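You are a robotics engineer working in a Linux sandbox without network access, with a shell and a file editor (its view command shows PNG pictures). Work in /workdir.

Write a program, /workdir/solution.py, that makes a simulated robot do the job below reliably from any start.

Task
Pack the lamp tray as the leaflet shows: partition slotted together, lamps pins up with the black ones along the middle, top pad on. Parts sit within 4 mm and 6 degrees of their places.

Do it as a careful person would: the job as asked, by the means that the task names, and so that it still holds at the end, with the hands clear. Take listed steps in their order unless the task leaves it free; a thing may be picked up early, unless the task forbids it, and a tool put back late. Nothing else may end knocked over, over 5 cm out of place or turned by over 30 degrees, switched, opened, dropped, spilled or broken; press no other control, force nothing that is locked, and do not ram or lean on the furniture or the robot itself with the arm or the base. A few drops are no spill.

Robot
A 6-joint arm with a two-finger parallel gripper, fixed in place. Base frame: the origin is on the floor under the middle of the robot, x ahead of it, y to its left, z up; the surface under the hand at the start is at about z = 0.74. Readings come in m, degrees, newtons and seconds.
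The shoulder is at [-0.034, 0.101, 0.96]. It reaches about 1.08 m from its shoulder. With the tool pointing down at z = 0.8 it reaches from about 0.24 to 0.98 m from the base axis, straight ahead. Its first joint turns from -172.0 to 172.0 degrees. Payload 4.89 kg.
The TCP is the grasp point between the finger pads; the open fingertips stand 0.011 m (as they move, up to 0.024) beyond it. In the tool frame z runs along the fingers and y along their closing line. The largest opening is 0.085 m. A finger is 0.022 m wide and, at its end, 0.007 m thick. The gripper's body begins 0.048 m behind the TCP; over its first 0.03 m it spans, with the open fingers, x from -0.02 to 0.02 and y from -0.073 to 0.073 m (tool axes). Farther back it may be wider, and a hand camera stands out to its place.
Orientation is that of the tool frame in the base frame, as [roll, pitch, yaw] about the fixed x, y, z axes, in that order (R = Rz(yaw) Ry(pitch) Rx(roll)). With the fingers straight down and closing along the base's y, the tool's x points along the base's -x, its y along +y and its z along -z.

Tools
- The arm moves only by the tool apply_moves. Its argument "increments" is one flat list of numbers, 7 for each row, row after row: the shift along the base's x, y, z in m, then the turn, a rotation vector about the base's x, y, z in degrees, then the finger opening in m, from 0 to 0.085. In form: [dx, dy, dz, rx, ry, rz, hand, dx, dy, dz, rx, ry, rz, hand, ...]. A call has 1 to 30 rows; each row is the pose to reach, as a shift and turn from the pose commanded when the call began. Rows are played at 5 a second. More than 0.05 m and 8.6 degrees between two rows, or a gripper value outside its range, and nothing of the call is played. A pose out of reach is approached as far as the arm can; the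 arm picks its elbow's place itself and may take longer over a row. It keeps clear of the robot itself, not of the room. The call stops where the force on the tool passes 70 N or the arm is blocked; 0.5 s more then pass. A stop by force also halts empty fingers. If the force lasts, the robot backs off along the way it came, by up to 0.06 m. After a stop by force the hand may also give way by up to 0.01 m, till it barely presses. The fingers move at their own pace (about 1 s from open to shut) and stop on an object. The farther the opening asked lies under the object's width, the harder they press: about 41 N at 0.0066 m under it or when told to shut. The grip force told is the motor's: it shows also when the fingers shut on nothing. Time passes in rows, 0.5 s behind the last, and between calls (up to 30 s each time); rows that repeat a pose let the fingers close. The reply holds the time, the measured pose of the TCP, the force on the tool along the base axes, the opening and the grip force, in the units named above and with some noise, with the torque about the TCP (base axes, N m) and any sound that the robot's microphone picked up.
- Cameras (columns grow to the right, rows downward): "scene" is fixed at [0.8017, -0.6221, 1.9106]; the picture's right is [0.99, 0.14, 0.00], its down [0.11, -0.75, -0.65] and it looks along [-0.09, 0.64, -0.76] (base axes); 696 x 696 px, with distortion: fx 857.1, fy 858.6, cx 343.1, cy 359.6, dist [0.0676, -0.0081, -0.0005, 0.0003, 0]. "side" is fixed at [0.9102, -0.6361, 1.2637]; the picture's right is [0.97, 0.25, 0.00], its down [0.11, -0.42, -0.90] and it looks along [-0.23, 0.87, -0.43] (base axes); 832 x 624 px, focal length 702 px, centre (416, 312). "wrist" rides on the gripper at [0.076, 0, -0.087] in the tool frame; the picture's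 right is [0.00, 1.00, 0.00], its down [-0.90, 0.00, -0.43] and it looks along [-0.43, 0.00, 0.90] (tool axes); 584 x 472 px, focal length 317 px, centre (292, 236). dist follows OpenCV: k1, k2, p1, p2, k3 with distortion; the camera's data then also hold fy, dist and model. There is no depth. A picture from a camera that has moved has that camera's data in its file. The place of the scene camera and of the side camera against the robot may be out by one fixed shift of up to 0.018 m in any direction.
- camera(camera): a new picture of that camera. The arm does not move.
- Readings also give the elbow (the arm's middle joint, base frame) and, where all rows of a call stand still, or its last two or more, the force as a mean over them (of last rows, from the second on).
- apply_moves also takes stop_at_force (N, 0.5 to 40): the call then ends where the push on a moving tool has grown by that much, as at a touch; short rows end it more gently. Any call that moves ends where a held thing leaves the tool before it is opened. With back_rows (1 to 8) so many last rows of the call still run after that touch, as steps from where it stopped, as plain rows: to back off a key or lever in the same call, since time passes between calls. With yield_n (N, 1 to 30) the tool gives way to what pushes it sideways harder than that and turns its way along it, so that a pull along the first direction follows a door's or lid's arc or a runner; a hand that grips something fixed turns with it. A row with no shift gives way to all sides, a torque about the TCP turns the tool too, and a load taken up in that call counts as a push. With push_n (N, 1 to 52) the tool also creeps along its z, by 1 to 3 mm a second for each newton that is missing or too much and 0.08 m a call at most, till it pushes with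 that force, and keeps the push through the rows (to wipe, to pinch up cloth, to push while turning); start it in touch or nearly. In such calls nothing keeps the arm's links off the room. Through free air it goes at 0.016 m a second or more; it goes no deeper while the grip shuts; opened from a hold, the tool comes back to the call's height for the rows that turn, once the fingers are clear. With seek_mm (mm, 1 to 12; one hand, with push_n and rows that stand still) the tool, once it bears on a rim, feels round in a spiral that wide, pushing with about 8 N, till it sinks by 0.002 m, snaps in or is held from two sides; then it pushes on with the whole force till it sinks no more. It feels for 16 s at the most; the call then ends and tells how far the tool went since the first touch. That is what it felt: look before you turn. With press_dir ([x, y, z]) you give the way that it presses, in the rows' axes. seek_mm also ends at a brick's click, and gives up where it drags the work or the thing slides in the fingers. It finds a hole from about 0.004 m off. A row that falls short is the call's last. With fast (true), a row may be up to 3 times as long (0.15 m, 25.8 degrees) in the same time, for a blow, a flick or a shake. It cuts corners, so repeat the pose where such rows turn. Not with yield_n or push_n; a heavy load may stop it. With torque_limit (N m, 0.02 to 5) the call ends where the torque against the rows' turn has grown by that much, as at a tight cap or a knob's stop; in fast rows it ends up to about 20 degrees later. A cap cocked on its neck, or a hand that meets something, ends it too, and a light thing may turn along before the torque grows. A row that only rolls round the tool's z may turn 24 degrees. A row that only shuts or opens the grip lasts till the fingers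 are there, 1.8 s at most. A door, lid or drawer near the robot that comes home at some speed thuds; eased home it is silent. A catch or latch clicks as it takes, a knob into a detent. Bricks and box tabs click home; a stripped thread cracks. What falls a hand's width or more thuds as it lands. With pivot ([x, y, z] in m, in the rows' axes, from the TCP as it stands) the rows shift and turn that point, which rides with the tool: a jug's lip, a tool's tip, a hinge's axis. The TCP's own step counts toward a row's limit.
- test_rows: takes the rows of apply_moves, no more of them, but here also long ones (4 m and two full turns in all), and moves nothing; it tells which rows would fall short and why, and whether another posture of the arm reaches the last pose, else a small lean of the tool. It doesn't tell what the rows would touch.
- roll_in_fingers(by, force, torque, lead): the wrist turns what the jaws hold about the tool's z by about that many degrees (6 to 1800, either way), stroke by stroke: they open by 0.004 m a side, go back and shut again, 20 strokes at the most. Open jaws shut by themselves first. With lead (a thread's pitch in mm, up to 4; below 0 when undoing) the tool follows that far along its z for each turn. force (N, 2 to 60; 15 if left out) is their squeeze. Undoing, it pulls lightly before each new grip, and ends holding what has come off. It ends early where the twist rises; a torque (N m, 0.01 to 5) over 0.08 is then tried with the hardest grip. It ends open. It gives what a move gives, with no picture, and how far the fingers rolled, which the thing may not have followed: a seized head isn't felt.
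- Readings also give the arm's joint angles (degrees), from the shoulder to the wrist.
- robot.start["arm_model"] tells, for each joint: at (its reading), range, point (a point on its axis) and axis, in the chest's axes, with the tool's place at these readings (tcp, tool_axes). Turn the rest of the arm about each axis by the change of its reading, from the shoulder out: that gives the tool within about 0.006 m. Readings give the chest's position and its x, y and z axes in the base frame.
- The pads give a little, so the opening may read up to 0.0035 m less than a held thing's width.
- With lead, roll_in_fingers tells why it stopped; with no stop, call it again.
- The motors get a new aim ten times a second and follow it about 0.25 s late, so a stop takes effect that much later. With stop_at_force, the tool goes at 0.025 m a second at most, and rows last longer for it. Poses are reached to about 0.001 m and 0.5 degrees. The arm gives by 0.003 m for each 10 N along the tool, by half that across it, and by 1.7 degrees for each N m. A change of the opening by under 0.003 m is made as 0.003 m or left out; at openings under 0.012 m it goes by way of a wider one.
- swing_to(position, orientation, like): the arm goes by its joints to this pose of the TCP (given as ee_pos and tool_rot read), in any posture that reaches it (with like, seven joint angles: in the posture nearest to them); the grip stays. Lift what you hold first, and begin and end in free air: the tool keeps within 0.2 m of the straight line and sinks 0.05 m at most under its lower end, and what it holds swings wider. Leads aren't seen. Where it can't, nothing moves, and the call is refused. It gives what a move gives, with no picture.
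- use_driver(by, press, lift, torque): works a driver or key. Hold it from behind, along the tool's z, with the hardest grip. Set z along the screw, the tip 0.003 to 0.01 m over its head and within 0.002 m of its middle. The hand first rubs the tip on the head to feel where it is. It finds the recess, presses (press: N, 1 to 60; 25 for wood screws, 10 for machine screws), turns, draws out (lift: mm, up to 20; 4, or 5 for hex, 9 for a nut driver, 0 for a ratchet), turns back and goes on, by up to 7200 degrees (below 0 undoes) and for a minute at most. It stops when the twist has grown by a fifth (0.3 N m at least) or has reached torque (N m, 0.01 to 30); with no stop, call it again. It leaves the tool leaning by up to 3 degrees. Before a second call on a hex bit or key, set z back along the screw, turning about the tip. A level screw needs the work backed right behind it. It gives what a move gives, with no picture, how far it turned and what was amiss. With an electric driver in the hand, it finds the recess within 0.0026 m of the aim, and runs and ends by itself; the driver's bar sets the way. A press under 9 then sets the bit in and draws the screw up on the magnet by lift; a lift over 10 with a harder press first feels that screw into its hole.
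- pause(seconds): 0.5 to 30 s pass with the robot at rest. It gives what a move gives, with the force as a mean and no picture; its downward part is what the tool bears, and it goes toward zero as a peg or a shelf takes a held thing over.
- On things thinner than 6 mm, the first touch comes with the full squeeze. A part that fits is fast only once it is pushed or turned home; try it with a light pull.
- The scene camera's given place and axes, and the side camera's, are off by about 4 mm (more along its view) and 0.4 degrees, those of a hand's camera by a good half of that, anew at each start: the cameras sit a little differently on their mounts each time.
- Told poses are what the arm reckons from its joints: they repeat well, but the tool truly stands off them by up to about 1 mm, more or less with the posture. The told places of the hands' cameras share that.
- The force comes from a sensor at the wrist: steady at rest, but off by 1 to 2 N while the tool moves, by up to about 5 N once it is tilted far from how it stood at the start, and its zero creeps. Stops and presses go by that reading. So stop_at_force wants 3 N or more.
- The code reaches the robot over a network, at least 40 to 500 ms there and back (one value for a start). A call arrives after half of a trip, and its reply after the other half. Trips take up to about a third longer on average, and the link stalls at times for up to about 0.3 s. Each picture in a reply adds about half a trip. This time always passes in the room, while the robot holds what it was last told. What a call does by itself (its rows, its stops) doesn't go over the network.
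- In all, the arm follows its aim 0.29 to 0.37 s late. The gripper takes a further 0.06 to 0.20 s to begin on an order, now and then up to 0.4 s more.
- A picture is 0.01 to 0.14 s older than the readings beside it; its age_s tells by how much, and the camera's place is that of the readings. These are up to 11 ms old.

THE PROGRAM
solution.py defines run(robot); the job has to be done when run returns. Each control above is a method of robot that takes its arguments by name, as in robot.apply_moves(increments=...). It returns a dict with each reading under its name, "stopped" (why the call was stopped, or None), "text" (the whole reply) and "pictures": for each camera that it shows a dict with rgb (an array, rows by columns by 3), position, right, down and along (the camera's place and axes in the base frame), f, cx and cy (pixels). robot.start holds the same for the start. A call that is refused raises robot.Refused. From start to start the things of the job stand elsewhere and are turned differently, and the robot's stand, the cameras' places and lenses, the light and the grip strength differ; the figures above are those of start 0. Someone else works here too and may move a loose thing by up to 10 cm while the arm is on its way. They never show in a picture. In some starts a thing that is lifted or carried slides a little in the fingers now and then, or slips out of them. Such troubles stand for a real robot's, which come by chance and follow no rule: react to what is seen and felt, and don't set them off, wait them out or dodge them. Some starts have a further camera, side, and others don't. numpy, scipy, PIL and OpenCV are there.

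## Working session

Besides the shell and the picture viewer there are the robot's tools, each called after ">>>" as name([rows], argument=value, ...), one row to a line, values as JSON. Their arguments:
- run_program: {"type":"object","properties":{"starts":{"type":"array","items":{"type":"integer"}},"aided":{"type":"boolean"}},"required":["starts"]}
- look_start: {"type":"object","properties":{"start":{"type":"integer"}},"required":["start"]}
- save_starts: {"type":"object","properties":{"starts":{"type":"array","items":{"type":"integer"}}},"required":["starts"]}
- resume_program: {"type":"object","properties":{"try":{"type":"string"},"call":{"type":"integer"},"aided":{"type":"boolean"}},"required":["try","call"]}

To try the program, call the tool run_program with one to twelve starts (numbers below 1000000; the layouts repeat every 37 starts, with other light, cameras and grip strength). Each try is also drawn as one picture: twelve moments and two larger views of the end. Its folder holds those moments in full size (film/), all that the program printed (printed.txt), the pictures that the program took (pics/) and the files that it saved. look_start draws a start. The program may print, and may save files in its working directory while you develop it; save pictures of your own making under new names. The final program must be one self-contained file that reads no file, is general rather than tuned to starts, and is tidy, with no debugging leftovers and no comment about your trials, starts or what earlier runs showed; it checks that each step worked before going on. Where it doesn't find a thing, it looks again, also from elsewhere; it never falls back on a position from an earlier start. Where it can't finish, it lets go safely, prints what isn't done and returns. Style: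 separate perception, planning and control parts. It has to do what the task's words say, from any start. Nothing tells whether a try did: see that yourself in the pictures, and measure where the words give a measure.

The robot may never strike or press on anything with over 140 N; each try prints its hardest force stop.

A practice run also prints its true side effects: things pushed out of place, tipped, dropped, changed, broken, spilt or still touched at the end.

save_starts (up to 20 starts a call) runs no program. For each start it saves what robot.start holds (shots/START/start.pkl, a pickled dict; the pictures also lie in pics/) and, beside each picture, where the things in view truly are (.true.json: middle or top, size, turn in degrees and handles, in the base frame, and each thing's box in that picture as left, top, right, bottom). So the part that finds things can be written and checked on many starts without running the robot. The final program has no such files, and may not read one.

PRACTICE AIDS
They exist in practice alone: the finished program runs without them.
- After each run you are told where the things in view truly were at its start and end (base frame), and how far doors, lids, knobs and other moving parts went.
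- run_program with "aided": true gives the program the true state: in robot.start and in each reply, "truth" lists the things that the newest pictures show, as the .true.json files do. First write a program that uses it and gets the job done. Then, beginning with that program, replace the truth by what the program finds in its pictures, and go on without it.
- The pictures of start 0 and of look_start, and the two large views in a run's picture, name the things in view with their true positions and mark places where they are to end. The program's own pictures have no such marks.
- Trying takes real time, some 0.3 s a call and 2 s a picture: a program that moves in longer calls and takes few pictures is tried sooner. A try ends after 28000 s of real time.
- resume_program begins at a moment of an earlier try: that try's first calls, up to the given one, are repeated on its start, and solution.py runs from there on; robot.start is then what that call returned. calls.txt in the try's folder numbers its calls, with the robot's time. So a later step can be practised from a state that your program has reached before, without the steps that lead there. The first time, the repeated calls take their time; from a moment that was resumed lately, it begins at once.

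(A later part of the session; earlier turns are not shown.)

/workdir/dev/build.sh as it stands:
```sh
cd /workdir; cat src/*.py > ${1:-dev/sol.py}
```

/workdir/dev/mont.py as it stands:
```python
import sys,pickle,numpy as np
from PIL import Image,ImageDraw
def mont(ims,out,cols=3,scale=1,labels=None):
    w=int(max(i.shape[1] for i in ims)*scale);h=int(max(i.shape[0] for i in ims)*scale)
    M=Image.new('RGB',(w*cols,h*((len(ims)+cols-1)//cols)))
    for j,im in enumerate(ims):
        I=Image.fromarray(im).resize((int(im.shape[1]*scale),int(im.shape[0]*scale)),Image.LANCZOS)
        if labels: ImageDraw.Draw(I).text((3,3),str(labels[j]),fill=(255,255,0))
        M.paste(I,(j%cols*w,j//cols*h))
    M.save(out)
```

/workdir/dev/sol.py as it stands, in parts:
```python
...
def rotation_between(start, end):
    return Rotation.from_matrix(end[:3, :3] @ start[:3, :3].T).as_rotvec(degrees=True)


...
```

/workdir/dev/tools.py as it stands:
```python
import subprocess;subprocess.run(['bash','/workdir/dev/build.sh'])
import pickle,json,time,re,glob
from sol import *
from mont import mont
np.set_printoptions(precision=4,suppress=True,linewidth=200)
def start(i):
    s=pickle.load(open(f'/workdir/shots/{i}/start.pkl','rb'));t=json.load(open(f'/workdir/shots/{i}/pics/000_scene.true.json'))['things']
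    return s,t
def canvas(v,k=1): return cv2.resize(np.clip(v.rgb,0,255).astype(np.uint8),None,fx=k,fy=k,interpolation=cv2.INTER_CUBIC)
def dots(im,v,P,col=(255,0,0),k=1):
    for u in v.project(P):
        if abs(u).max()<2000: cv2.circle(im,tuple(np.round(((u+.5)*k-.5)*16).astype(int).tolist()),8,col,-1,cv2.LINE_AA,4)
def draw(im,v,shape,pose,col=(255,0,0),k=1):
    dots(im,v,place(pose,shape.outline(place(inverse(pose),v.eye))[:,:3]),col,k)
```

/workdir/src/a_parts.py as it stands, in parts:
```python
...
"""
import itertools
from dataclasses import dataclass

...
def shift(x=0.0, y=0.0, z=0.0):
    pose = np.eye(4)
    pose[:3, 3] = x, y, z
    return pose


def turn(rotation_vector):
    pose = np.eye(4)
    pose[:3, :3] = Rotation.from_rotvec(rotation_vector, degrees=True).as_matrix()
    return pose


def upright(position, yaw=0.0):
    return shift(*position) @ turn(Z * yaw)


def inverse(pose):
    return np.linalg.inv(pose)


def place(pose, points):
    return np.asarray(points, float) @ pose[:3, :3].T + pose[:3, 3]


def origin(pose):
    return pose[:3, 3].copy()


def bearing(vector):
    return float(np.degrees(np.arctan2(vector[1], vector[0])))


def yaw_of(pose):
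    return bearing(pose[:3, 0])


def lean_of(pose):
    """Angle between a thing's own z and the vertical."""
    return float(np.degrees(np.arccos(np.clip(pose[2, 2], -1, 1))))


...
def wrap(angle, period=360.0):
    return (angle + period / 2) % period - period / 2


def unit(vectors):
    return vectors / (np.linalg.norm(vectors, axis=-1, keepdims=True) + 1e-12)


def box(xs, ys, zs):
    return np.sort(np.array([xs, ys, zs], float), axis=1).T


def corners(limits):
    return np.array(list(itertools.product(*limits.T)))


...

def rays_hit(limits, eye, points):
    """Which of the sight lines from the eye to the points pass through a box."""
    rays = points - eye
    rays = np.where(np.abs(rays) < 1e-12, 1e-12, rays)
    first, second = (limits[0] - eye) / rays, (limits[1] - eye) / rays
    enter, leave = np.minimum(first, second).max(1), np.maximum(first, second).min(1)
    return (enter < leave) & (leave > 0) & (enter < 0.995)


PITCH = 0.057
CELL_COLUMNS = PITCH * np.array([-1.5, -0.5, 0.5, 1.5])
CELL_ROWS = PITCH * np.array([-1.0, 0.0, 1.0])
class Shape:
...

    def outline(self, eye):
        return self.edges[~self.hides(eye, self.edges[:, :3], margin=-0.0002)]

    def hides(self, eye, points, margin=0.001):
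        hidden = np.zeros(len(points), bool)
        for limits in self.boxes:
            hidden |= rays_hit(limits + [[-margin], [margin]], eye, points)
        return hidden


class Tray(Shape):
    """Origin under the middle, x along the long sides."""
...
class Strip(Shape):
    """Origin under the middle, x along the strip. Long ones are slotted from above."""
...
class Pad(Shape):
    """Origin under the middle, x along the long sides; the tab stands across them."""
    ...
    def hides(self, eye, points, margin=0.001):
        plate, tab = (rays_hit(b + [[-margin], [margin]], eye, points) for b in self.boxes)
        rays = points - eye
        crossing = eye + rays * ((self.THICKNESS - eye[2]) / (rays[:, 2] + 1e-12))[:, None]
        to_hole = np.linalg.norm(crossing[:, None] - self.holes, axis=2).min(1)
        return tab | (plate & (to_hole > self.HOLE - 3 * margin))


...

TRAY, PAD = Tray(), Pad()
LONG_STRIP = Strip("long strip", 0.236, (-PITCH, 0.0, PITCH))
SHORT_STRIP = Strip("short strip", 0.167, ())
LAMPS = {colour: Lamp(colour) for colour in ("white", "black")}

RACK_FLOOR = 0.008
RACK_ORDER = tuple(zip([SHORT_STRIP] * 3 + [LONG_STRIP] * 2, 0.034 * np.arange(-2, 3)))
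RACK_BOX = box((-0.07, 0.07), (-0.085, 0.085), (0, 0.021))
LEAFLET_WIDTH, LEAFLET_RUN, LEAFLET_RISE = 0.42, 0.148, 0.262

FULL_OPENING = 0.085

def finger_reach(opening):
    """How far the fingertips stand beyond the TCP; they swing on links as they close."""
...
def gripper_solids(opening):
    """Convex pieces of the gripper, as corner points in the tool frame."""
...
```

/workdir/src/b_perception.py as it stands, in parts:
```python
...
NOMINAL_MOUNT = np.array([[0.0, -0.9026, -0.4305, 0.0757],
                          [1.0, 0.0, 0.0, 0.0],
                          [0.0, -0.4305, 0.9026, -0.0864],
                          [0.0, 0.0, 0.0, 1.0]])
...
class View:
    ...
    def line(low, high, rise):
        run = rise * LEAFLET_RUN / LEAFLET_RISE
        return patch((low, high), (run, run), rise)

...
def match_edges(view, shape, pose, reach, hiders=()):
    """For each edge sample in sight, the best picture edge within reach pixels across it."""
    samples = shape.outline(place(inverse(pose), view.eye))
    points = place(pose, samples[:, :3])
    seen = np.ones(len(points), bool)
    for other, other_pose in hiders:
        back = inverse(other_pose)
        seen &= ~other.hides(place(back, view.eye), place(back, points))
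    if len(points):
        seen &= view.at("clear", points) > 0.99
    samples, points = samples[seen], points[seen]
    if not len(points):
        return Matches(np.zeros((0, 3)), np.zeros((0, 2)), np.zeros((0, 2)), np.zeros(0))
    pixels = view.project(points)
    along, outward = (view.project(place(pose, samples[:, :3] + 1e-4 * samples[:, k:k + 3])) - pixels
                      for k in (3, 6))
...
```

```bash
cd /workdir && cat > src/c_planning.py <<'E'


# ======================================================================================
# Planning
# ======================================================================================

FINGERS_DOWN = np.diag([-1.0, 1.0, -1.0, 1.0])
LIFT = 0.08


@dataclass(frozen=True, eq=False)
class Slot:
    """A part's place in the tray's frame, whose y points away from the robot."""

    shape: Shape
    pose: np.ndarray


def packing_order():
    """The leaflet's steps: long strips, short strips, three rows of lamps, pad."""
    floor = TRAY.FLOOR
    slots = [Slot(LONG_STRIP, shift(0, side * PITCH / 2, floor)) for side in (1, -1)]
    slots += [Slot(SHORT_STRIP, upright((x, 0, floor), 90)) for x in (0, -PITCH, PITCH)]
    for y, colour in zip(CELL_ROWS[::-1], ("white", "black", "white")):
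        slots += [Slot(LAMPS[colour], shift(x, y, floor)) for x in CELL_COLUMNS]
    return slots + [Slot(PAD, shift(z=floor + Strip.HEIGHT))]


class Bench:
    """Where everything was last seen."""

    def __init__(self, tray):
        self.height = tray[2, 3]
        self.tray = Thing(TRAY, tray)
        self.fixtures, self.loose, self.packed = [], [], []

    def contents(self):
        return [Thing(slot.shape, self.tray.pose @ slot.pose) for slot in self.packed]

    def things(self, but=None):
        everything = [self.tray] + self.contents() + self.fixtures + self.loose
        return [thing for thing in everything if thing is not but]


def hand_pose(position, heading, tilt=0.0):
    """The tool with its camera looking along a heading and its fingers tilted that way."""
    return upright(position, heading) @ turn(-tilt * Y) @ FINGERS_DOWN


def raised(pose, height):
    return shift(z=height) @ pose


def fill(solid, shares=(0.0, 0.25, 0.5, 0.75)):
    """Points throughout a convex piece that is given by its corners."""
    solid = np.unique(solid, axis=0)
    return np.unique([a + share * (b - a) for a, b in itertools.permutations(solid, 2)
                      for share in shares], axis=0)


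@functools.lru_cache
def gripper_points(opening):
    return np.vstack([fill(solid) for solid in gripper_solids(opening)])


def clearance(points, radii, things):
    """The least gap between some balls and the boxes of some things."""
    least = 0.1
    for thing in things:
        local = place(inverse(thing.pose), points)
        for low, high in thing.shape.boxes:
            outside = np.maximum(low - local, local - high)
            gaps = np.linalg.norm(np.maximum(outside, 0), axis=1) + np.minimum(outside.max(1), 0)
            least = min(least, (gaps - radii).min())
    return least


@dataclass
class Posture:
    swing: float
    roll: float
    stretch: float
    joints: np.ndarray


class Arm:
    """The arm's postures in closed form, with its sizes read from the arm model."""

    ROLL_LIMIT, STRETCH_SPARE, JOINT_RADIUS = 168.0, 0.006, 0.06
    BODY = np.array([(0.076, 0.0, -0.095, 0.033), (0.045, 0.0, -0.11, 0.025),
                     (0.0, 0.0, -0.11, 0.045), (0.0, 0.0, -0.15, 0.045), (0.0, 0.0, -0.19, 0.045)])

    def __init__(self, start):
        model, chest = start["arm_model"], np.array(start["chest position"])
        self.base, shoulder, _, elbow, wrist, knuckle, _ = chest + model["point"]
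        across, forward, down = (np.array(model["axis"][k]) for k in (1, 5, 6))
        tcp = chest + model["tcp"]
        self.hand = (tcp - knuckle) @ down
        centre = tcp - self.hand * down
        self.offset = (centre - self.base) @ across
        self.link = abs((centre - wrist) @ forward)
        self.length = sum(np.linalg.norm(np.cross(end - begin, across))
                          for begin, end in ((shoulder, elbow), (elbow, wrist)))

    def outward(self, position):
        return unit((position - self.base) * (1, 1, 0))

    def posture(self, tool):
        back, down = -tool[:3, 0], tool[:3, 2]
        centre = origin(tool) - self.hand * down
        radius = max(np.linalg.norm((centre - self.base)[:2]), self.offset)
        swing = bearing(centre - self.base) - np.degrees(np.arcsin(self.offset / radius))
        across = turn(Z * swing)[:3, 1]
        forward = unit(np.cross(down, across))
        knuckle = centre - self.link * forward
        wrist = knuckle - self.offset * across
        roll = np.degrees(np.arctan2(np.cross(forward, back) @ down, forward @ back))
        return Posture(swing, roll, np.linalg.norm(wrist - self.base),
                       np.array([centre, knuckle, wrist]))

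    def reaches(self, tool):
        posture = self.posture(tool)
        return (0.25 < posture.stretch < self.length - self.STRETCH_SPARE
                and abs(posture.roll) < self.ROLL_LIMIT)

    def drawn_in(self, tool):
        """The pose itself, or the nearest one toward the base that the arm can stretch to."""
        while self.posture(tool).stretch > self.length - self.STRETCH_SPARE:
            tool = shift(*(-0.002 * self.outward(origin(tool)))) @ tool
        return tool

    def clearance(self, tool, opening, things, floor, cargo=None):
        """The least gap of the hand, the wrist and what is carried to things and to the bench."""
        points = gripper_points(opening)
        if cargo is not None:
            points = np.vstack([points, place(cargo.pose, cargo.shape.hull)])
        radii = np.r_[np.zeros(len(points)), self.BODY[:, 3], [self.JOINT_RADIUS] * 3]
        points = np.vstack([place(tool, np.vstack([points, self.BODY[:, :3]])),
                            self.posture(tool).joints])
        above_bench = (points[:, 2] - 1.5 * radii).min() - floor
        return min(clearance(points, radii, things), above_bench)

    def _split(self, tool):
        """Position, swing from the vertical, and heading as the last joint's range has it."""
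        down = tool[:3, 2]
        swing = unit(np.cross(down, Z)) * np.degrees(np.arccos(np.clip(-down[2], -1, 1)))
        posture = self.posture(tool)
        about = posture.swing - posture.roll
        heading = about + wrap(bearing(-(turn(-swing) @ tool)[:3, 0]) - about)
        return np.r_[origin(tool), swing, heading]

    def path(self, stops, step=0.04, step_angle=7.5):
        """Rows through some poses, easing in and out, within the arm's reach and range."""
        keys = np.array([self._split(tool) for tool in stops])
        legs = np.diff(keys, axis=0)
        rows = np.maximum(np.linalg.norm(legs[:, :3], axis=1) / step,
                          (np.linalg.norm(legs[:, 3:6], axis=1) + np.abs(legs[:, 6])) / step_angle)
        run = np.r_[0, np.cumsum(rows + 1e-6)]
        pace = np.r_[0.4, np.ones(int(run[-1])), 0.7, 0.3]
        stations = np.cumsum(pace) / pace.sum() * run[-1]
        keys = np.array([np.interp(stations, run, column) for column in keys.T]).T
        return [self.drawn_in(shift(*key[:3]) @ turn(key[3:6]) @ hand_pose((0, 0, 0), key[6]))
                for key in keys]

    def route(self, start, goal, opening, bench, cargo=None):
        """A path that keeps off everything, by a higher and nearer way if need be."""
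        things = bench.things()

        def gap(tool):
            return self.clearance(tool, opening, things, bench.height, cargo)

        wanted = min(0.012, gap(start) - 0.002, gap(goal) - 0.002)
        routes = []
        for rise, retreat in ((0, 0), (0.03, 0), (0.05, 0.06), (0.1, 0.12)):
            detours = [shift(*(rise * Z - retreat * self.outward(origin(end)))) @ end
                       for end in (start, goal)]
            rows = self.path([start, *detours, goal])
            routes.append((min(map(gap, rows)), rows))
            if routes[-1][0] >= wanted:
                break
        return max(routes, key=lambda route: route[0])[1]

    def viewpoint(self, target, heading, span, slant, opening, bench, tilt=0.0, cargo=None):
        """A free pose whose camera sees the target from span away, slant off the fingers' line."""
        sight = span * np.array([-np.sin(np.radians(slant)), 0, np.cos(np.radians(slant))])
        stand_off = shift(*-(origin(NOMINAL_MOUNT) + sight))
        things = bench.things()
        options = itertools.product(range(-180, 180, 15), range(0, 46, 5), (0, 0.03, 0.06, 0.12))
        for veer, lean, rise in sorted(options, key=lambda o: abs(o[0]) / 3 + o[1] + 300 * o[2]):
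            tool = raised(hand_pose(target, heading + veer, tilt + lean) @ stand_off, rise)
            if self.reaches(tool) and self.clearance(tool, opening, things, bench.height, cargo) > 0.01:
                return tool
        return self.drawn_in(hand_pose(target + 0.25 * Z, bearing(self.outward(target))))


@dataclass(frozen=True)
class Hold:
    """How a kind of part is gripped: fingertip height on it, its width there, finger openings."""

    height: float
    width: float
    approach: float
    release: float
    headings: tuple
    tilts: tuple


HOLDS = {
    Strip: Hold(0.017, 0.003, 0.018, 0.014, (0, 180), tuple(range(-36, 37, 4))),
    Lamp: Hold(0.0365, 0.0218, 0.038, 0.029, tuple(range(0, 360, 15)), tuple(range(-32, 33, 4))),
    Pad: Hold(0.018, 0.005, 0.022, 0.013, (90, 270), tuple(range(-32, 33, 4))),
}


def hold_of(shape):
    return HOLDS[type(shape)]


def grip_on(shape, heading, tilt):
    """The tool's pose in a part's frame, with the fingertips' lower corner at the hold's height."""
    hold = hold_of(shape)
    tip = (hold.height + FINGER_WIDTH / 2 * abs(np.sin(np.radians(tilt)))) * Z
    return hand_pose(tip, heading, tilt) @ shift(z=-finger_reach(hold.width))


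@dataclass
class Transfer:
    """A grip in the part's frame, and the part's place in the tray's frame, either way round."""

    grip: np.ndarray
    seat: np.ndarray


def workable(arm, tool):
    return arm.reaches(tool) and arm.reaches(raised(tool, LIFT / 2))


def plan_transfer(arm, bench, part, slot, tool):
    """The most upright grip that takes a part from its place to its slot, or None."""
    hold = hold_of(part.shape)
    at_pick, at_slot = bench.things(but=part), bench.things()
    roll_now = arm.posture(tool).roll
    options = []
    for heading, tilt, flip in itertools.product(hold.headings, hold.tilts, (0, 180)):
        transfer = Transfer(grip_on(part.shape, heading, tilt), slot.pose @ turn(Z * flip))
        pick, put = part.pose @ transfer.grip, bench.tray.pose @ transfer.seat @ transfer.grip
        if workable(arm, pick) and workable(arm, put):
            first, second = arm.posture(pick).roll, arm.posture(put).roll
            effort = abs(first - roll_now) + abs(second - first) + abs(second) + 60 * abs(tilt)
            options.append((effort, transfer, pick, put))
    for margin in (0.004, 0.002, 0.0005):
        for _, transfer, pick, put in sorted(options, key=lambda option: option[0])[:120]:
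            if (arm.clearance(put, hold.release, at_slot, bench.height) > margin
                    and arm.clearance(pick, hold.approach, at_pick, bench.height) > margin):
                return transfer
    return None
E
python3 - <<'E'
import re
p='/workdir/src/a_parts.py';s=open(p).read()
s=s.replace("import itertools\n","import functools\nimport itertools\n")
s=s.replace('''    def outline(self, eye):
        return self.edges[~''','''    @functools.cached_property
    def hull(self):
        """Points along the edges of its boxes."""
        return np.vstack([fill(corners(limits)) for limits in self.boxes])

    def outline(self, eye):
        return self.edges[~''')
s=s.replace('''def rays_hit(''','''def fill(solid):
    """Points throughout a convex piece that is given by its corners."""
    pairs = itertools.permutations(np.unique(solid, axis=0), 2)
    points = [a + share * (b - a) for a, b in pairs for share in (0.0, 0.25, 0.5)]
    return np.unique(np.round(points, 6), axis=0)


def rays_hit(''')
s=s.replace('''TRAY, PAD = Tray(), Pad()''','''class Rack(Shape):
    """The strips' rack; the strips run along its x, side by side."""

    name = "rack"
    FLOOR = 0.008
    boxes = (box((-0.07, 0.07), (-0.085, 0.085), (0, 0.021)),)


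class Leaflet(Shape):
    """Origin in the middle of the lower edge, z up the leaning sheet; it is given a wide berth."""

    name = "leaflet"
    WIDTH, RUN, RISE = 0.42, 0.148, 0.262
    LEAN = turn(-X * np.degrees(np.arctan2(RUN, RISE)))
    boxes = (box((-0.225, 0.225), (-0.012, 0.2), (-0.1, 0.315)),)


@dataclass(eq=False)
class Thing:
    shape: Shape
    pose: np.ndarray


TRAY, PAD, RACK, LEAFLET = Tray(), Pad(), Rack(), Leaflet()''')
s=s.replace('''
RACK_FLOOR = 0.008
''','')
s=s.replace('''RACK_BOX = box((-0.07, 0.07), (-0.085, 0.085), (0, 0.021))
LEAFLET_WIDTH, LEAFLET_RUN, LEAFLET_RISE = 0.42, 0.148, 0.262
''','')
s=s.replace("FULL_OPENING = 0.085","FULL_OPENING, FINGER_WIDTH = 0.085, 0.022")
open(p,'w').write(s)
p='/workdir/src/b_perception.py';s=open(p).read()
s=s.replace("LEAFLET_RUN","LEAFLET.RUN").replace("LEAFLET_RISE","LEAFLET.RISE").replace("LEAFLET_WIDTH","LEAFLET.WIDTH")
s=s.replace('''    for other, other_pose in hiders:
        back = inverse(other_pose)
        seen &= ~other.hides(''','''    for other in hiders:
        back = inverse(other.pose)
        seen &= ~other.shape.hides(''')
open(p,'w').write(s)
p='/workdir/src/c_planning.py';s=open(p).read()
a=s.index('def fill(');b=s.index('@functools.lru_cache')
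open(p,'w').write(s[:a]+s[b:])
E
cat > dev/t8.py <<'E'
from tools import *
L=pickle.load(open('dev/layouts.pkl','rb'));arm=Arm(start(0)[0]);print(vars(arm))
print(arm.posture(hand_pose((0.2619, 0.3723, 0.9975),0.1)))
order=packing_order()
def desc(t,part):
    if t is None: return None
    return round(180-lean_of(t.grip))*int(np.sign(t.grip[2,0]*-1+1e-9))
for i,l in L.items():
    t0=time.time()
    b=Bench(l['tray']);b.fixtures=[Thing(LEAFLET,l['leaflet']@LEAFLET.LEAN)]
    for x in l['things']:
        sh=LONG_STRIP if 'long' in x['name'] else SHORT_STRIP if 'short' in x['name'] else LAMPS[x['name'].split()[0]] if 'spot' in x['name'] else None
        if sh: b.loose.append(Thing(sh,upright((*x['centre'][:2],.748 if 'strip' in x['name'] else .74),x['yaw'])))
    st=[x for x in b.loose if isinstance(x.shape,Strip)]
    b.fixtures.append(Thing(RACK,upright((*np.mean([origin(x.pose)[:2] for x in st],0),.74),yaw_of(st[0].pose))))
    b.loose.append(Thing(PAD,l['pad']));o=[]
    for s in order:
        c=[x for x in b.loose if x.shape is s.shape]
        if c:
            o.append(desc(plan_transfer(arm,b,c[0],s,hand_pose((.6,.2,.9),10)),c[0]));b.loose.remove(c[0])
        b.packed.append(s)
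    print(i,o,round(time.time()-t0,1))
E
python3 dev/t8.py
```

```text
{'base': array([0.0599, 0.    , 0.9599]), 'hand': np.float64(0.24207529000000008), 'offset': np.float64(0.13400663314430816), 'link': np.float64(0.10000354125287797), 'length': np.float64(0.8169456815263316)}
Posture(swing=np.float64(43.07312045003009), roll=np.float64(42.9731204500301), stretch=np.float64(0.41146942293275324), joints=array([[0.2619, 0.3723, 1.2396],
       [0.1888, 0.304 , 1.2396],
       [0.2804, 0.2061, 1.2396]]))
0 [0, 0, 0, 0, 0, 0, 0, 0, 0, 0, 0, 0, 0, 0, 0, 20] 3.3
1 [0, 0, 0, 0, 0, 0, -12, 0, 0, -12, 0, 0, 0, 0, 0, 28] 3.2
2 [0, 0, 0, 0, 0, 0, 0, 0, -4, 0, 0, 0, 0, 0, 0, 0] 3.2
3 [0, 0, 0, 0, 0, 0, -4, 0, 0, 0, 0, 0, 0, 0, 0, 20] 3.1
4 [0, 0, 0, 0, 0, 0, 0, 0, 0, 0, 0, 0, 4, 0, 0, -32] 3.2
5 [0, 0, 0, 0, 0, 0, 0, 0, 0, 0, 0, 0, 0, 0, 0, 28] 3.4
6 [0, 0, 0, 0, 0, 0, 0, 0, 0, 0, 0, 0, 0, 0, 0, None] 3.3
7 [0, 0, 0, 0, 0, 0, 0, 0, 0, 0, 0, 0, 0, 0, 0, 12] 3.1
8 [0, 0, 0, 0, 0, 0, 0, 0, 0, 0, 0, 0, 0, 0, 0, None] 3.3
9 [0, 0, 0, 0, 0, -4, -8, 0, 0, -16, 0, 0, 0, 0, 0, 0] 2.9
10 [0, 0, 0, 0, 0, 0, 0, 0, 0, 0, 0, 0, 0, 0, 0, 0] 3.3
11 [0, 0, 0, 0, 0, 0, 0, 0, 0, 0, 0, 0, 0, 0, 0, 8] 3.4
12 [0, 0, 0, 0, 0, 0, 0, 0, 0, 0, 0, 0, 0, 0, 0, 4] 3.5
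13 [0, 8, 0, 0, 0, 0, 0, 0, 0, 0, 0, 0, 0, 0, 0, None] 3.2
14 [0, 0, 0, 0, 0, -4, 0, 0, 0, -4, 0, 0, 0, 0, 0, 28] 3.2
15 [0, 0, 0, 0, 0, 0, 0, 0, 0, 0, 0, 0, 0, 0, 0, 12] 3.3
16 [0, 0, 0, 0, 0, 0, 0, 0, 0, 0, 0, 0, 0, 0, 0, 8] 3.4
17 [4, 8, 0, 0, 0, 0, 0, 0, 0, 0, 8, 0, 0, 0, 0, None] 3.0
18 [4, 12, 0, 0, 0, 0, 0, 0, 0, 0, 0, 0, 0, 0, 0, None] 3.1
19 [0, 0, 0, 0, 0, 0, 0, 0, 0, 0, 0, 0, 0, 0, 0, 12] 3.1
20 [0, 0, 0, 0, 0, 0, 0, 0, 0, 0, 0, 0, 0, 0, 0, 4] 3.2
21 [0, 0, 0, 0, 0, 0, 0, 0, 0, 0, 0, 0, 0, 0, 0, None] 3.0
22 [0, 0, 0, 0, 0, 0, 0, 0, 0, 0, 0, 0, 0, 0, 0, -4] 3.4
23 [0, 0, 0, 0, 0, 0, 0, 0, 0, 0, 0, 0, 0, 0, 0, None] 3.2
24 [0, 0, 0, 0, 0, 0, 0, 0, 0, 0, 0, 0, 0, 0, 0, 28] 3.3
25 [0, 0, 0, 0, 0, 0, 0, 0, 0, 0, 0, 0, 0, 0, 0, -8] 3.1
26 [0, 0, 0, 0, 0, 0, 0, 0, 0, 0, 0, 0, 0, 0, 0, None] 3.0
27 [0, 0, 0, 0, 0, 0, -4, 0, 0, 0, 0, 0, 0, 0, 0, None] 3.0
28 [0, 0, 0, 0, 0, 0, -4, 0, 0, 0, 0, 0, 0, 0, 0, 32] 3.0
29 [0, 0, 0, 0, 0, 0, 0, 0, 0, 0, 0, 0, 8, 0, 0, None] 2.9
30 [0, 0, 0, 0, 0, 0, 0, 0, 0, 0, 0, 0, 0, 0, 0, 32] 3.0
31 [0, 0, 0, 0, 0, 0, 0, 0, 0, 0, 0, 0, 0, 0, 0, None] 3.1
32 [0, 0, 0, 0, 0, 0, 0, 0, 0, 0, 0, 0, 0, 0, 0, 32] 3.2
33 [0, 0, 0, 0, 0, 0, 0, 0, 0, 0, 0, 0, 0, 0, 0, 8] 3.2
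34 [0, 0, 0, 0, 0, 0, 0, 0, 0, 0, 0, 0, 0, 0, 0, 32] 2.9
35 [0, 0, 0, 0, 0, 0, 0, 0, 0, 0, 0, 0, 0, 0, 0, None] 3.1
36 [12, 16, 0, 0, 4, 0, 0, 0, 0, 0, 0, 0, 0, 0, 0, None] 2.7
```

```bash
cd /workdir && python3 - <<'E'
p='/workdir/src/c_planning.py';s=open(p).read()
a=s.index('@dataclass(frozen=True)\nclass Hold:')
s=s[:a]+'''@dataclass(frozen=True)
class Hold:
    """How a kind of part is gripped: fingertip height on it, its width there, finger openings."""

    height: float
    width: float
    approach: float
    release: float
    headings: tuple
    slides: tuple = (0.0,)
    leans: tuple = (0,)


HOLDS = {
    Strip: Hold(0.017, 0.003, 0.018, 0.014, (0, 180)),
    Lamp: Hold(0.0365, 0.0218, 0.038, 0.029, tuple(range(0, 360, 15))),
    Pad: Hold(0.016, 0.005, 0.03, 0.013, (90, 270), (0.0, -0.02, 0.02), tuple(range(-32, 33, 4))),
}
TILTS = range(-36, 37, 4)


def hold_of(shape):
    return HOLDS[type(shape)]


def grip_on(shape, heading, tilt, slide=0.0, lean=0.0):
    """The tool's pose in a part's frame, with the fingertips' lower corner at the hold's height."""
    hold = hold_of(shape)
    tip = shift(slide, 0, hold.height + FINGER_WIDTH / 2 * abs(np.sin(np.radians(tilt))))
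    hand = hand_pose((0, 0, 0), 0, tilt) @ shift(z=-finger_reach(hold.width))
    return turn(Z * heading) @ tip @ turn(X * lean) @ hand


@dataclass
class Transfer:
    """The tool's pose in the part's frame as it takes the part and as it carries it.

    The two differ for a part that only a leaning hand reaches: it swings into line when lifted.
    The seat is the slot, either way round.
    """

    take: np.ndarray
    grip: np.ndarray
    seat: np.ndarray


def workable(arm, tool):
    return arm.reaches(tool) and arm.reaches(raised(tool, LIFT / 2))


def plan_transfer(arm, bench, part, slot, tool):
    """The most upright grip that takes a part from its place to its slot, or None."""
    hold = hold_of(part.shape)
    at_pick, at_slot = bench.things(but=part), bench.things()
    roll_now = arm.posture(tool).roll

    def awkwardness(option):
        tilt, slide, lean = option
        return np.hypot(tilt, 1.5 * lean) + 400 * abs(slide) + (6 if lean else 0)

    for tilt, slide, lean in sorted(itertools.product(TILTS, hold.slides, hold.leans), key=awkwardness):
        options = []
        for heading, flip in itertools.product(hold.headings, (0, 180)):
            transfer = Transfer(grip_on(part.shape, heading, tilt, slide, lean),
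                                grip_on(part.shape, heading, tilt, slide), slot.pose @ turn(Z * flip))
            pick, put = part.pose @ transfer.take, bench.tray.pose @ transfer.seat @ transfer.grip
            if workable(arm, pick) and workable(arm, put):
                gap = min(arm.clearance(put, hold.release, at_slot, bench.height),
                          arm.clearance(pick, hold.approach, at_pick, bench.height))
                first, second = arm.posture(pick).roll, arm.posture(put).roll
                turning = abs(first - roll_now) + abs(second - first) + abs(second)
                if gap > 0.0005:
                    options.append((turning - 100000 * min(gap, 0.003), transfer))
        if options:
            return min(options, key=lambda option: option[0])[1]
    return None
'''
open(p,'w').write(s)
p='/workdir/dev/t8.py';s=open(p).read()
s=s.replace("return round(180-lean_of(t.grip))*int(np.sign(t.grip[2,0]*-1+1e-9))","a=round(180-lean_of(t.grip))*int(np.sign(t.grip[2,0]+1e-9))\n    return a if part.shape is not PAD else (a,round(np.linalg.norm(rotation_between(t.grip,t.take))),round(place(t.grip,[0,0,.023])[1],3).item())")
open(p,'w').write(s)
E
python3 dev/t8.py
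```

```text
{'base': array([0.0599, 0.    , 0.9599]), 'hand': np.float64(0.24207529000000008), 'offset': np.float64(0.13400663314430816), 'link': np.float64(0.10000354125287797), 'length': np.float64(0.8169456815263316)}
Posture(swing=np.float64(43.07312045003009), roll=np.float64(42.9731204500301), stretch=np.float64(0.41146942293275324), joints=array([[0.2619, 0.3723, 1.2396],
       [0.1888, 0.304 , 1.2396],
       [0.2804, 0.2061, 1.2396]]))
0 [0, 0, 0, 0, 0, 0, 0, 0, 0, 0, 0, 0, 0, 0, 0, (4, 0, 0.0)] 2.3
1 [0, 0, 0, 0, 0, 0, 12, 0, 0, 12, 0, 0, 0, 0, 0, (0, 0, 0.0)] 2.1
2 [0, 0, 0, 0, 0, 0, 0, 0, 4, 0, 0, 0, 0, 0, 0, (0, 0, 0.0)] 2.3
3 [0, 0, 0, 0, 0, 0, 4, 0, 0, 0, 0, 0, 0, 0, 0, (20, 0, 0.0)] 2.3
4 [0, 0, 0, 0, 0, 0, 0, 0, 0, 0, 0, 0, 4, 0, 0, (20, 0, 0.0)] 2.2
5 [0, 0, 0, 0, 0, 0, 0, 0, 0, 0, 0, 0, 0, 0, 0, (12, 0, 0.0)] 2.4
6 [0, 0, 0, 0, 0, 0, 0, 0, 0, 0, 0, 0, 0, 0, 0, (28, 28, 0.021)] 2.9
7 [0, 0, 0, 0, 0, 0, 0, 0, 0, 0, 0, 0, 0, 0, 0, (12, 0, 0.0)] 2.3
8 [0, 0, 0, 0, 0, 0, 0, 0, 0, 0, 0, 0, 0, 0, 0, (20, 16, 0.0)] 2.5
9 [0, 0, 0, 0, 0, 4, 8, 0, 0, 16, 0, 0, 0, 0, 0, (0, 0, 0.0)] 2.0
10 [0, 0, 0, 0, 0, 0, 0, 0, 0, 0, 0, 0, 0, 0, 0, (0, 0, 0.0)] 2.4
11 [0, 0, 0, 0, 0, 0, 0, 0, 0, 0, 0, 0, 0, 0, 0, (8, 0, 0.0)] 2.4
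12 [0, 0, 0, 0, 0, 0, 0, 0, 0, 0, 0, 0, 0, 0, 0, (4, 0, 0.0)] 2.3
13 [0, 8, 0, 0, 0, 0, 0, 0, 0, 0, 0, 0, 0, 0, 0, (16, 16, 0.0)] 2.4
14 [0, 0, 0, 0, 0, 4, 0, 0, 0, 4, 0, 0, 0, 0, 0, (0, 0, 0.0)] 2.1
15 [0, 0, 0, 0, 0, 0, 0, 0, 0, 0, 0, 0, 0, 0, 0, (12, 0, 0.0)] 2.4
16 [0, 0, 0, 0, 0, 0, 0, 0, 0, 0, 0, 0, 0, 0, 0, (8, 0, 0.0)] 2.3
17 [4, 8, 0, 0, 0, 0, 0, 0, 0, 0, 8, 0, 0, 0, 0, (36, 0, 0.001)] 2.3
18 [4, 12, 0, 0, 0, 0, 0, 0, 0, 0, 0, 0, 0, 0, 0, (28, 12, 0.001)] 2.5
19 [0, 0, 0, 0, 0, 0, 0, 0, 0, 0, 0, 0, 0, 0, 0, (12, 0, 0.0)] 2.4
20 [0, 0, 0, 0, 0, 0, 0, 0, 0, 0, 0, 0, 0, 0, 0, (0, 0, 0.0)] 2.4
21 [0, 0, 0, 0, 0, 0, 0, 0, 0, 0, 0, 0, 0, 0, 0, (12, 16, 0.0)] 2.6
22 [0, 0, 0, 0, 0, 0, 0, 0, 0, 0, 0, 0, 0, 0, 0, (0, 0, 0.0)] 2.4
23 [0, 0, 0, 0, 0, 0, 0, 0, 0, 0, 0, 0, 0, 0, 0, (20, 16, 0.0)] 2.6
24 [0, 0, 0, 0, 0, 0, 0, 0, 0, 0, 0, 0, 0, 0, 0, (0, 0, 0.0)] 2.4
25 [0, 0, 0, 0, 0, 0, 0, 0, 0, 0, 0, 0, 0, 0, 0, (8, 0, 0.0)] 2.4
26 [0, 0, 0, 0, 0, 0, 0, 0, 0, 0, 0, 0, 0, 0, 0, (28, 12, 0.001)] 2.6
27 [0, 0, 0, 0, 0, 0, 4, 0, 0, 0, 0, 0, 0, 0, 0, (24, 24, 0.001)] 2.5
28 [0, 0, 0, 0, 0, 0, 4, 0, 0, 0, 0, 0, 0, 0, 0, (32, 0, 0.001)] 2.3
29 [0, 0, 0, 0, 0, 0, 0, 0, 0, 0, 0, 0, 8, 0, 0, (32, 12, 0.001)] 2.5
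30 [0, 0, 0, 0, 0, 0, 0, 0, 0, 0, 0, 0, 0, 0, 0, (12, 12, 0.0)] 2.5
31 [0, 0, 0, 0, 0, 0, 0, 0, 0, 0, 0, 0, 0, 0, 0, (8, 24, 0.0)] 2.9
32 [0, 0, 0, 0, 0, 0, 0, 0, 0, 0, 0, 0, 0, 0, 0, (20, 0, 0.0)] 2.5
33 [0, 0, 0, 0, 0, 0, 0, 0, 0, 0, 0, 0, 0, 0, 0, (8, 0, 0.0)] 2.5
34 [0, 0, 0, 0, 0, 0, 0, 0, 0, 0, 0, 0, 0, 0, 0, (-24, 0, 0.001)] 2.8
35 [0, 0, 0, 0, 0, 0, 0, 0, 0, 0, 0, 0, 0, 0, 0, (16, 20, 0.0)] 2.7
36 [12, 16, 0, 0, 4, 0, 0, 0, 0, 0, 0, 0, 0, 0, 0, (32, 16, 0.001)] 2.7
```

```bash
cd /workdir && cat > dev/t9.py <<'E'
from tools import *
L=pickle.load(open('dev/layouts.pkl','rb'));arm=Arm(start(0)[0])
for i in (1,9,14):
    print(i,[(round(np.linalg.norm(np.array(x['centre'][:2])-(.06,0)),3).item(),x['centre'][:2]) for x in L[i]['things'] if 'spot' in x['name']])
for r in (.2,.24,.27,.3,.35): print(r,arm.posture(hand_pose((.06+r,0,.8),0)).stretch)
E
python3 dev/t9.py
```

```text
1 [(0.478, [0.479, 0.231]), (0.317, [0.258, 0.247]), (0.431, [0.491, 0.02]), (0.53, [0.448, 0.361]), (0.317, [0.314, 0.19]), (0.421, [0.369, 0.286]), (0.393, [0.441, 0.095]), (0.721, [0.594, 0.484]), (0.541, [0.599, 0.046]), (0.558, [0.402, 0.441])]
9 [(0.357, [0.398, 0.116]), (0.323, [0.241, 0.267]), (0.399, [0.372, 0.248]), (0.504, [0.44, 0.331]), (0.297, [0.287, 0.192]), (0.478, [0.359, 0.373]), (0.71, [0.731, 0.231]), (0.548, [0.525, 0.29]), (0.393, [0.45, 0.049]), (0.431, [0.437, 0.209])]
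14 [(0.359, [0.409, 0.084]), (0.437, [0.467, 0.16]), (0.708, [0.751, 0.152]), (0.782, [0.623, 0.543]), (0.341, [0.329, 0.21]), (0.442, [0.329, 0.351]), (0.553, [0.469, 0.372]), (0.647, [0.669, 0.217]), (0.541, [0.399, 0.421]), (0.563, [0.563, 0.253])]
0.2 0.09546980219472738
0.24 0.12883125672797088
0.27 0.15762457574391361
0.3 0.1874835976149055
0.35 0.23806679628505586
```

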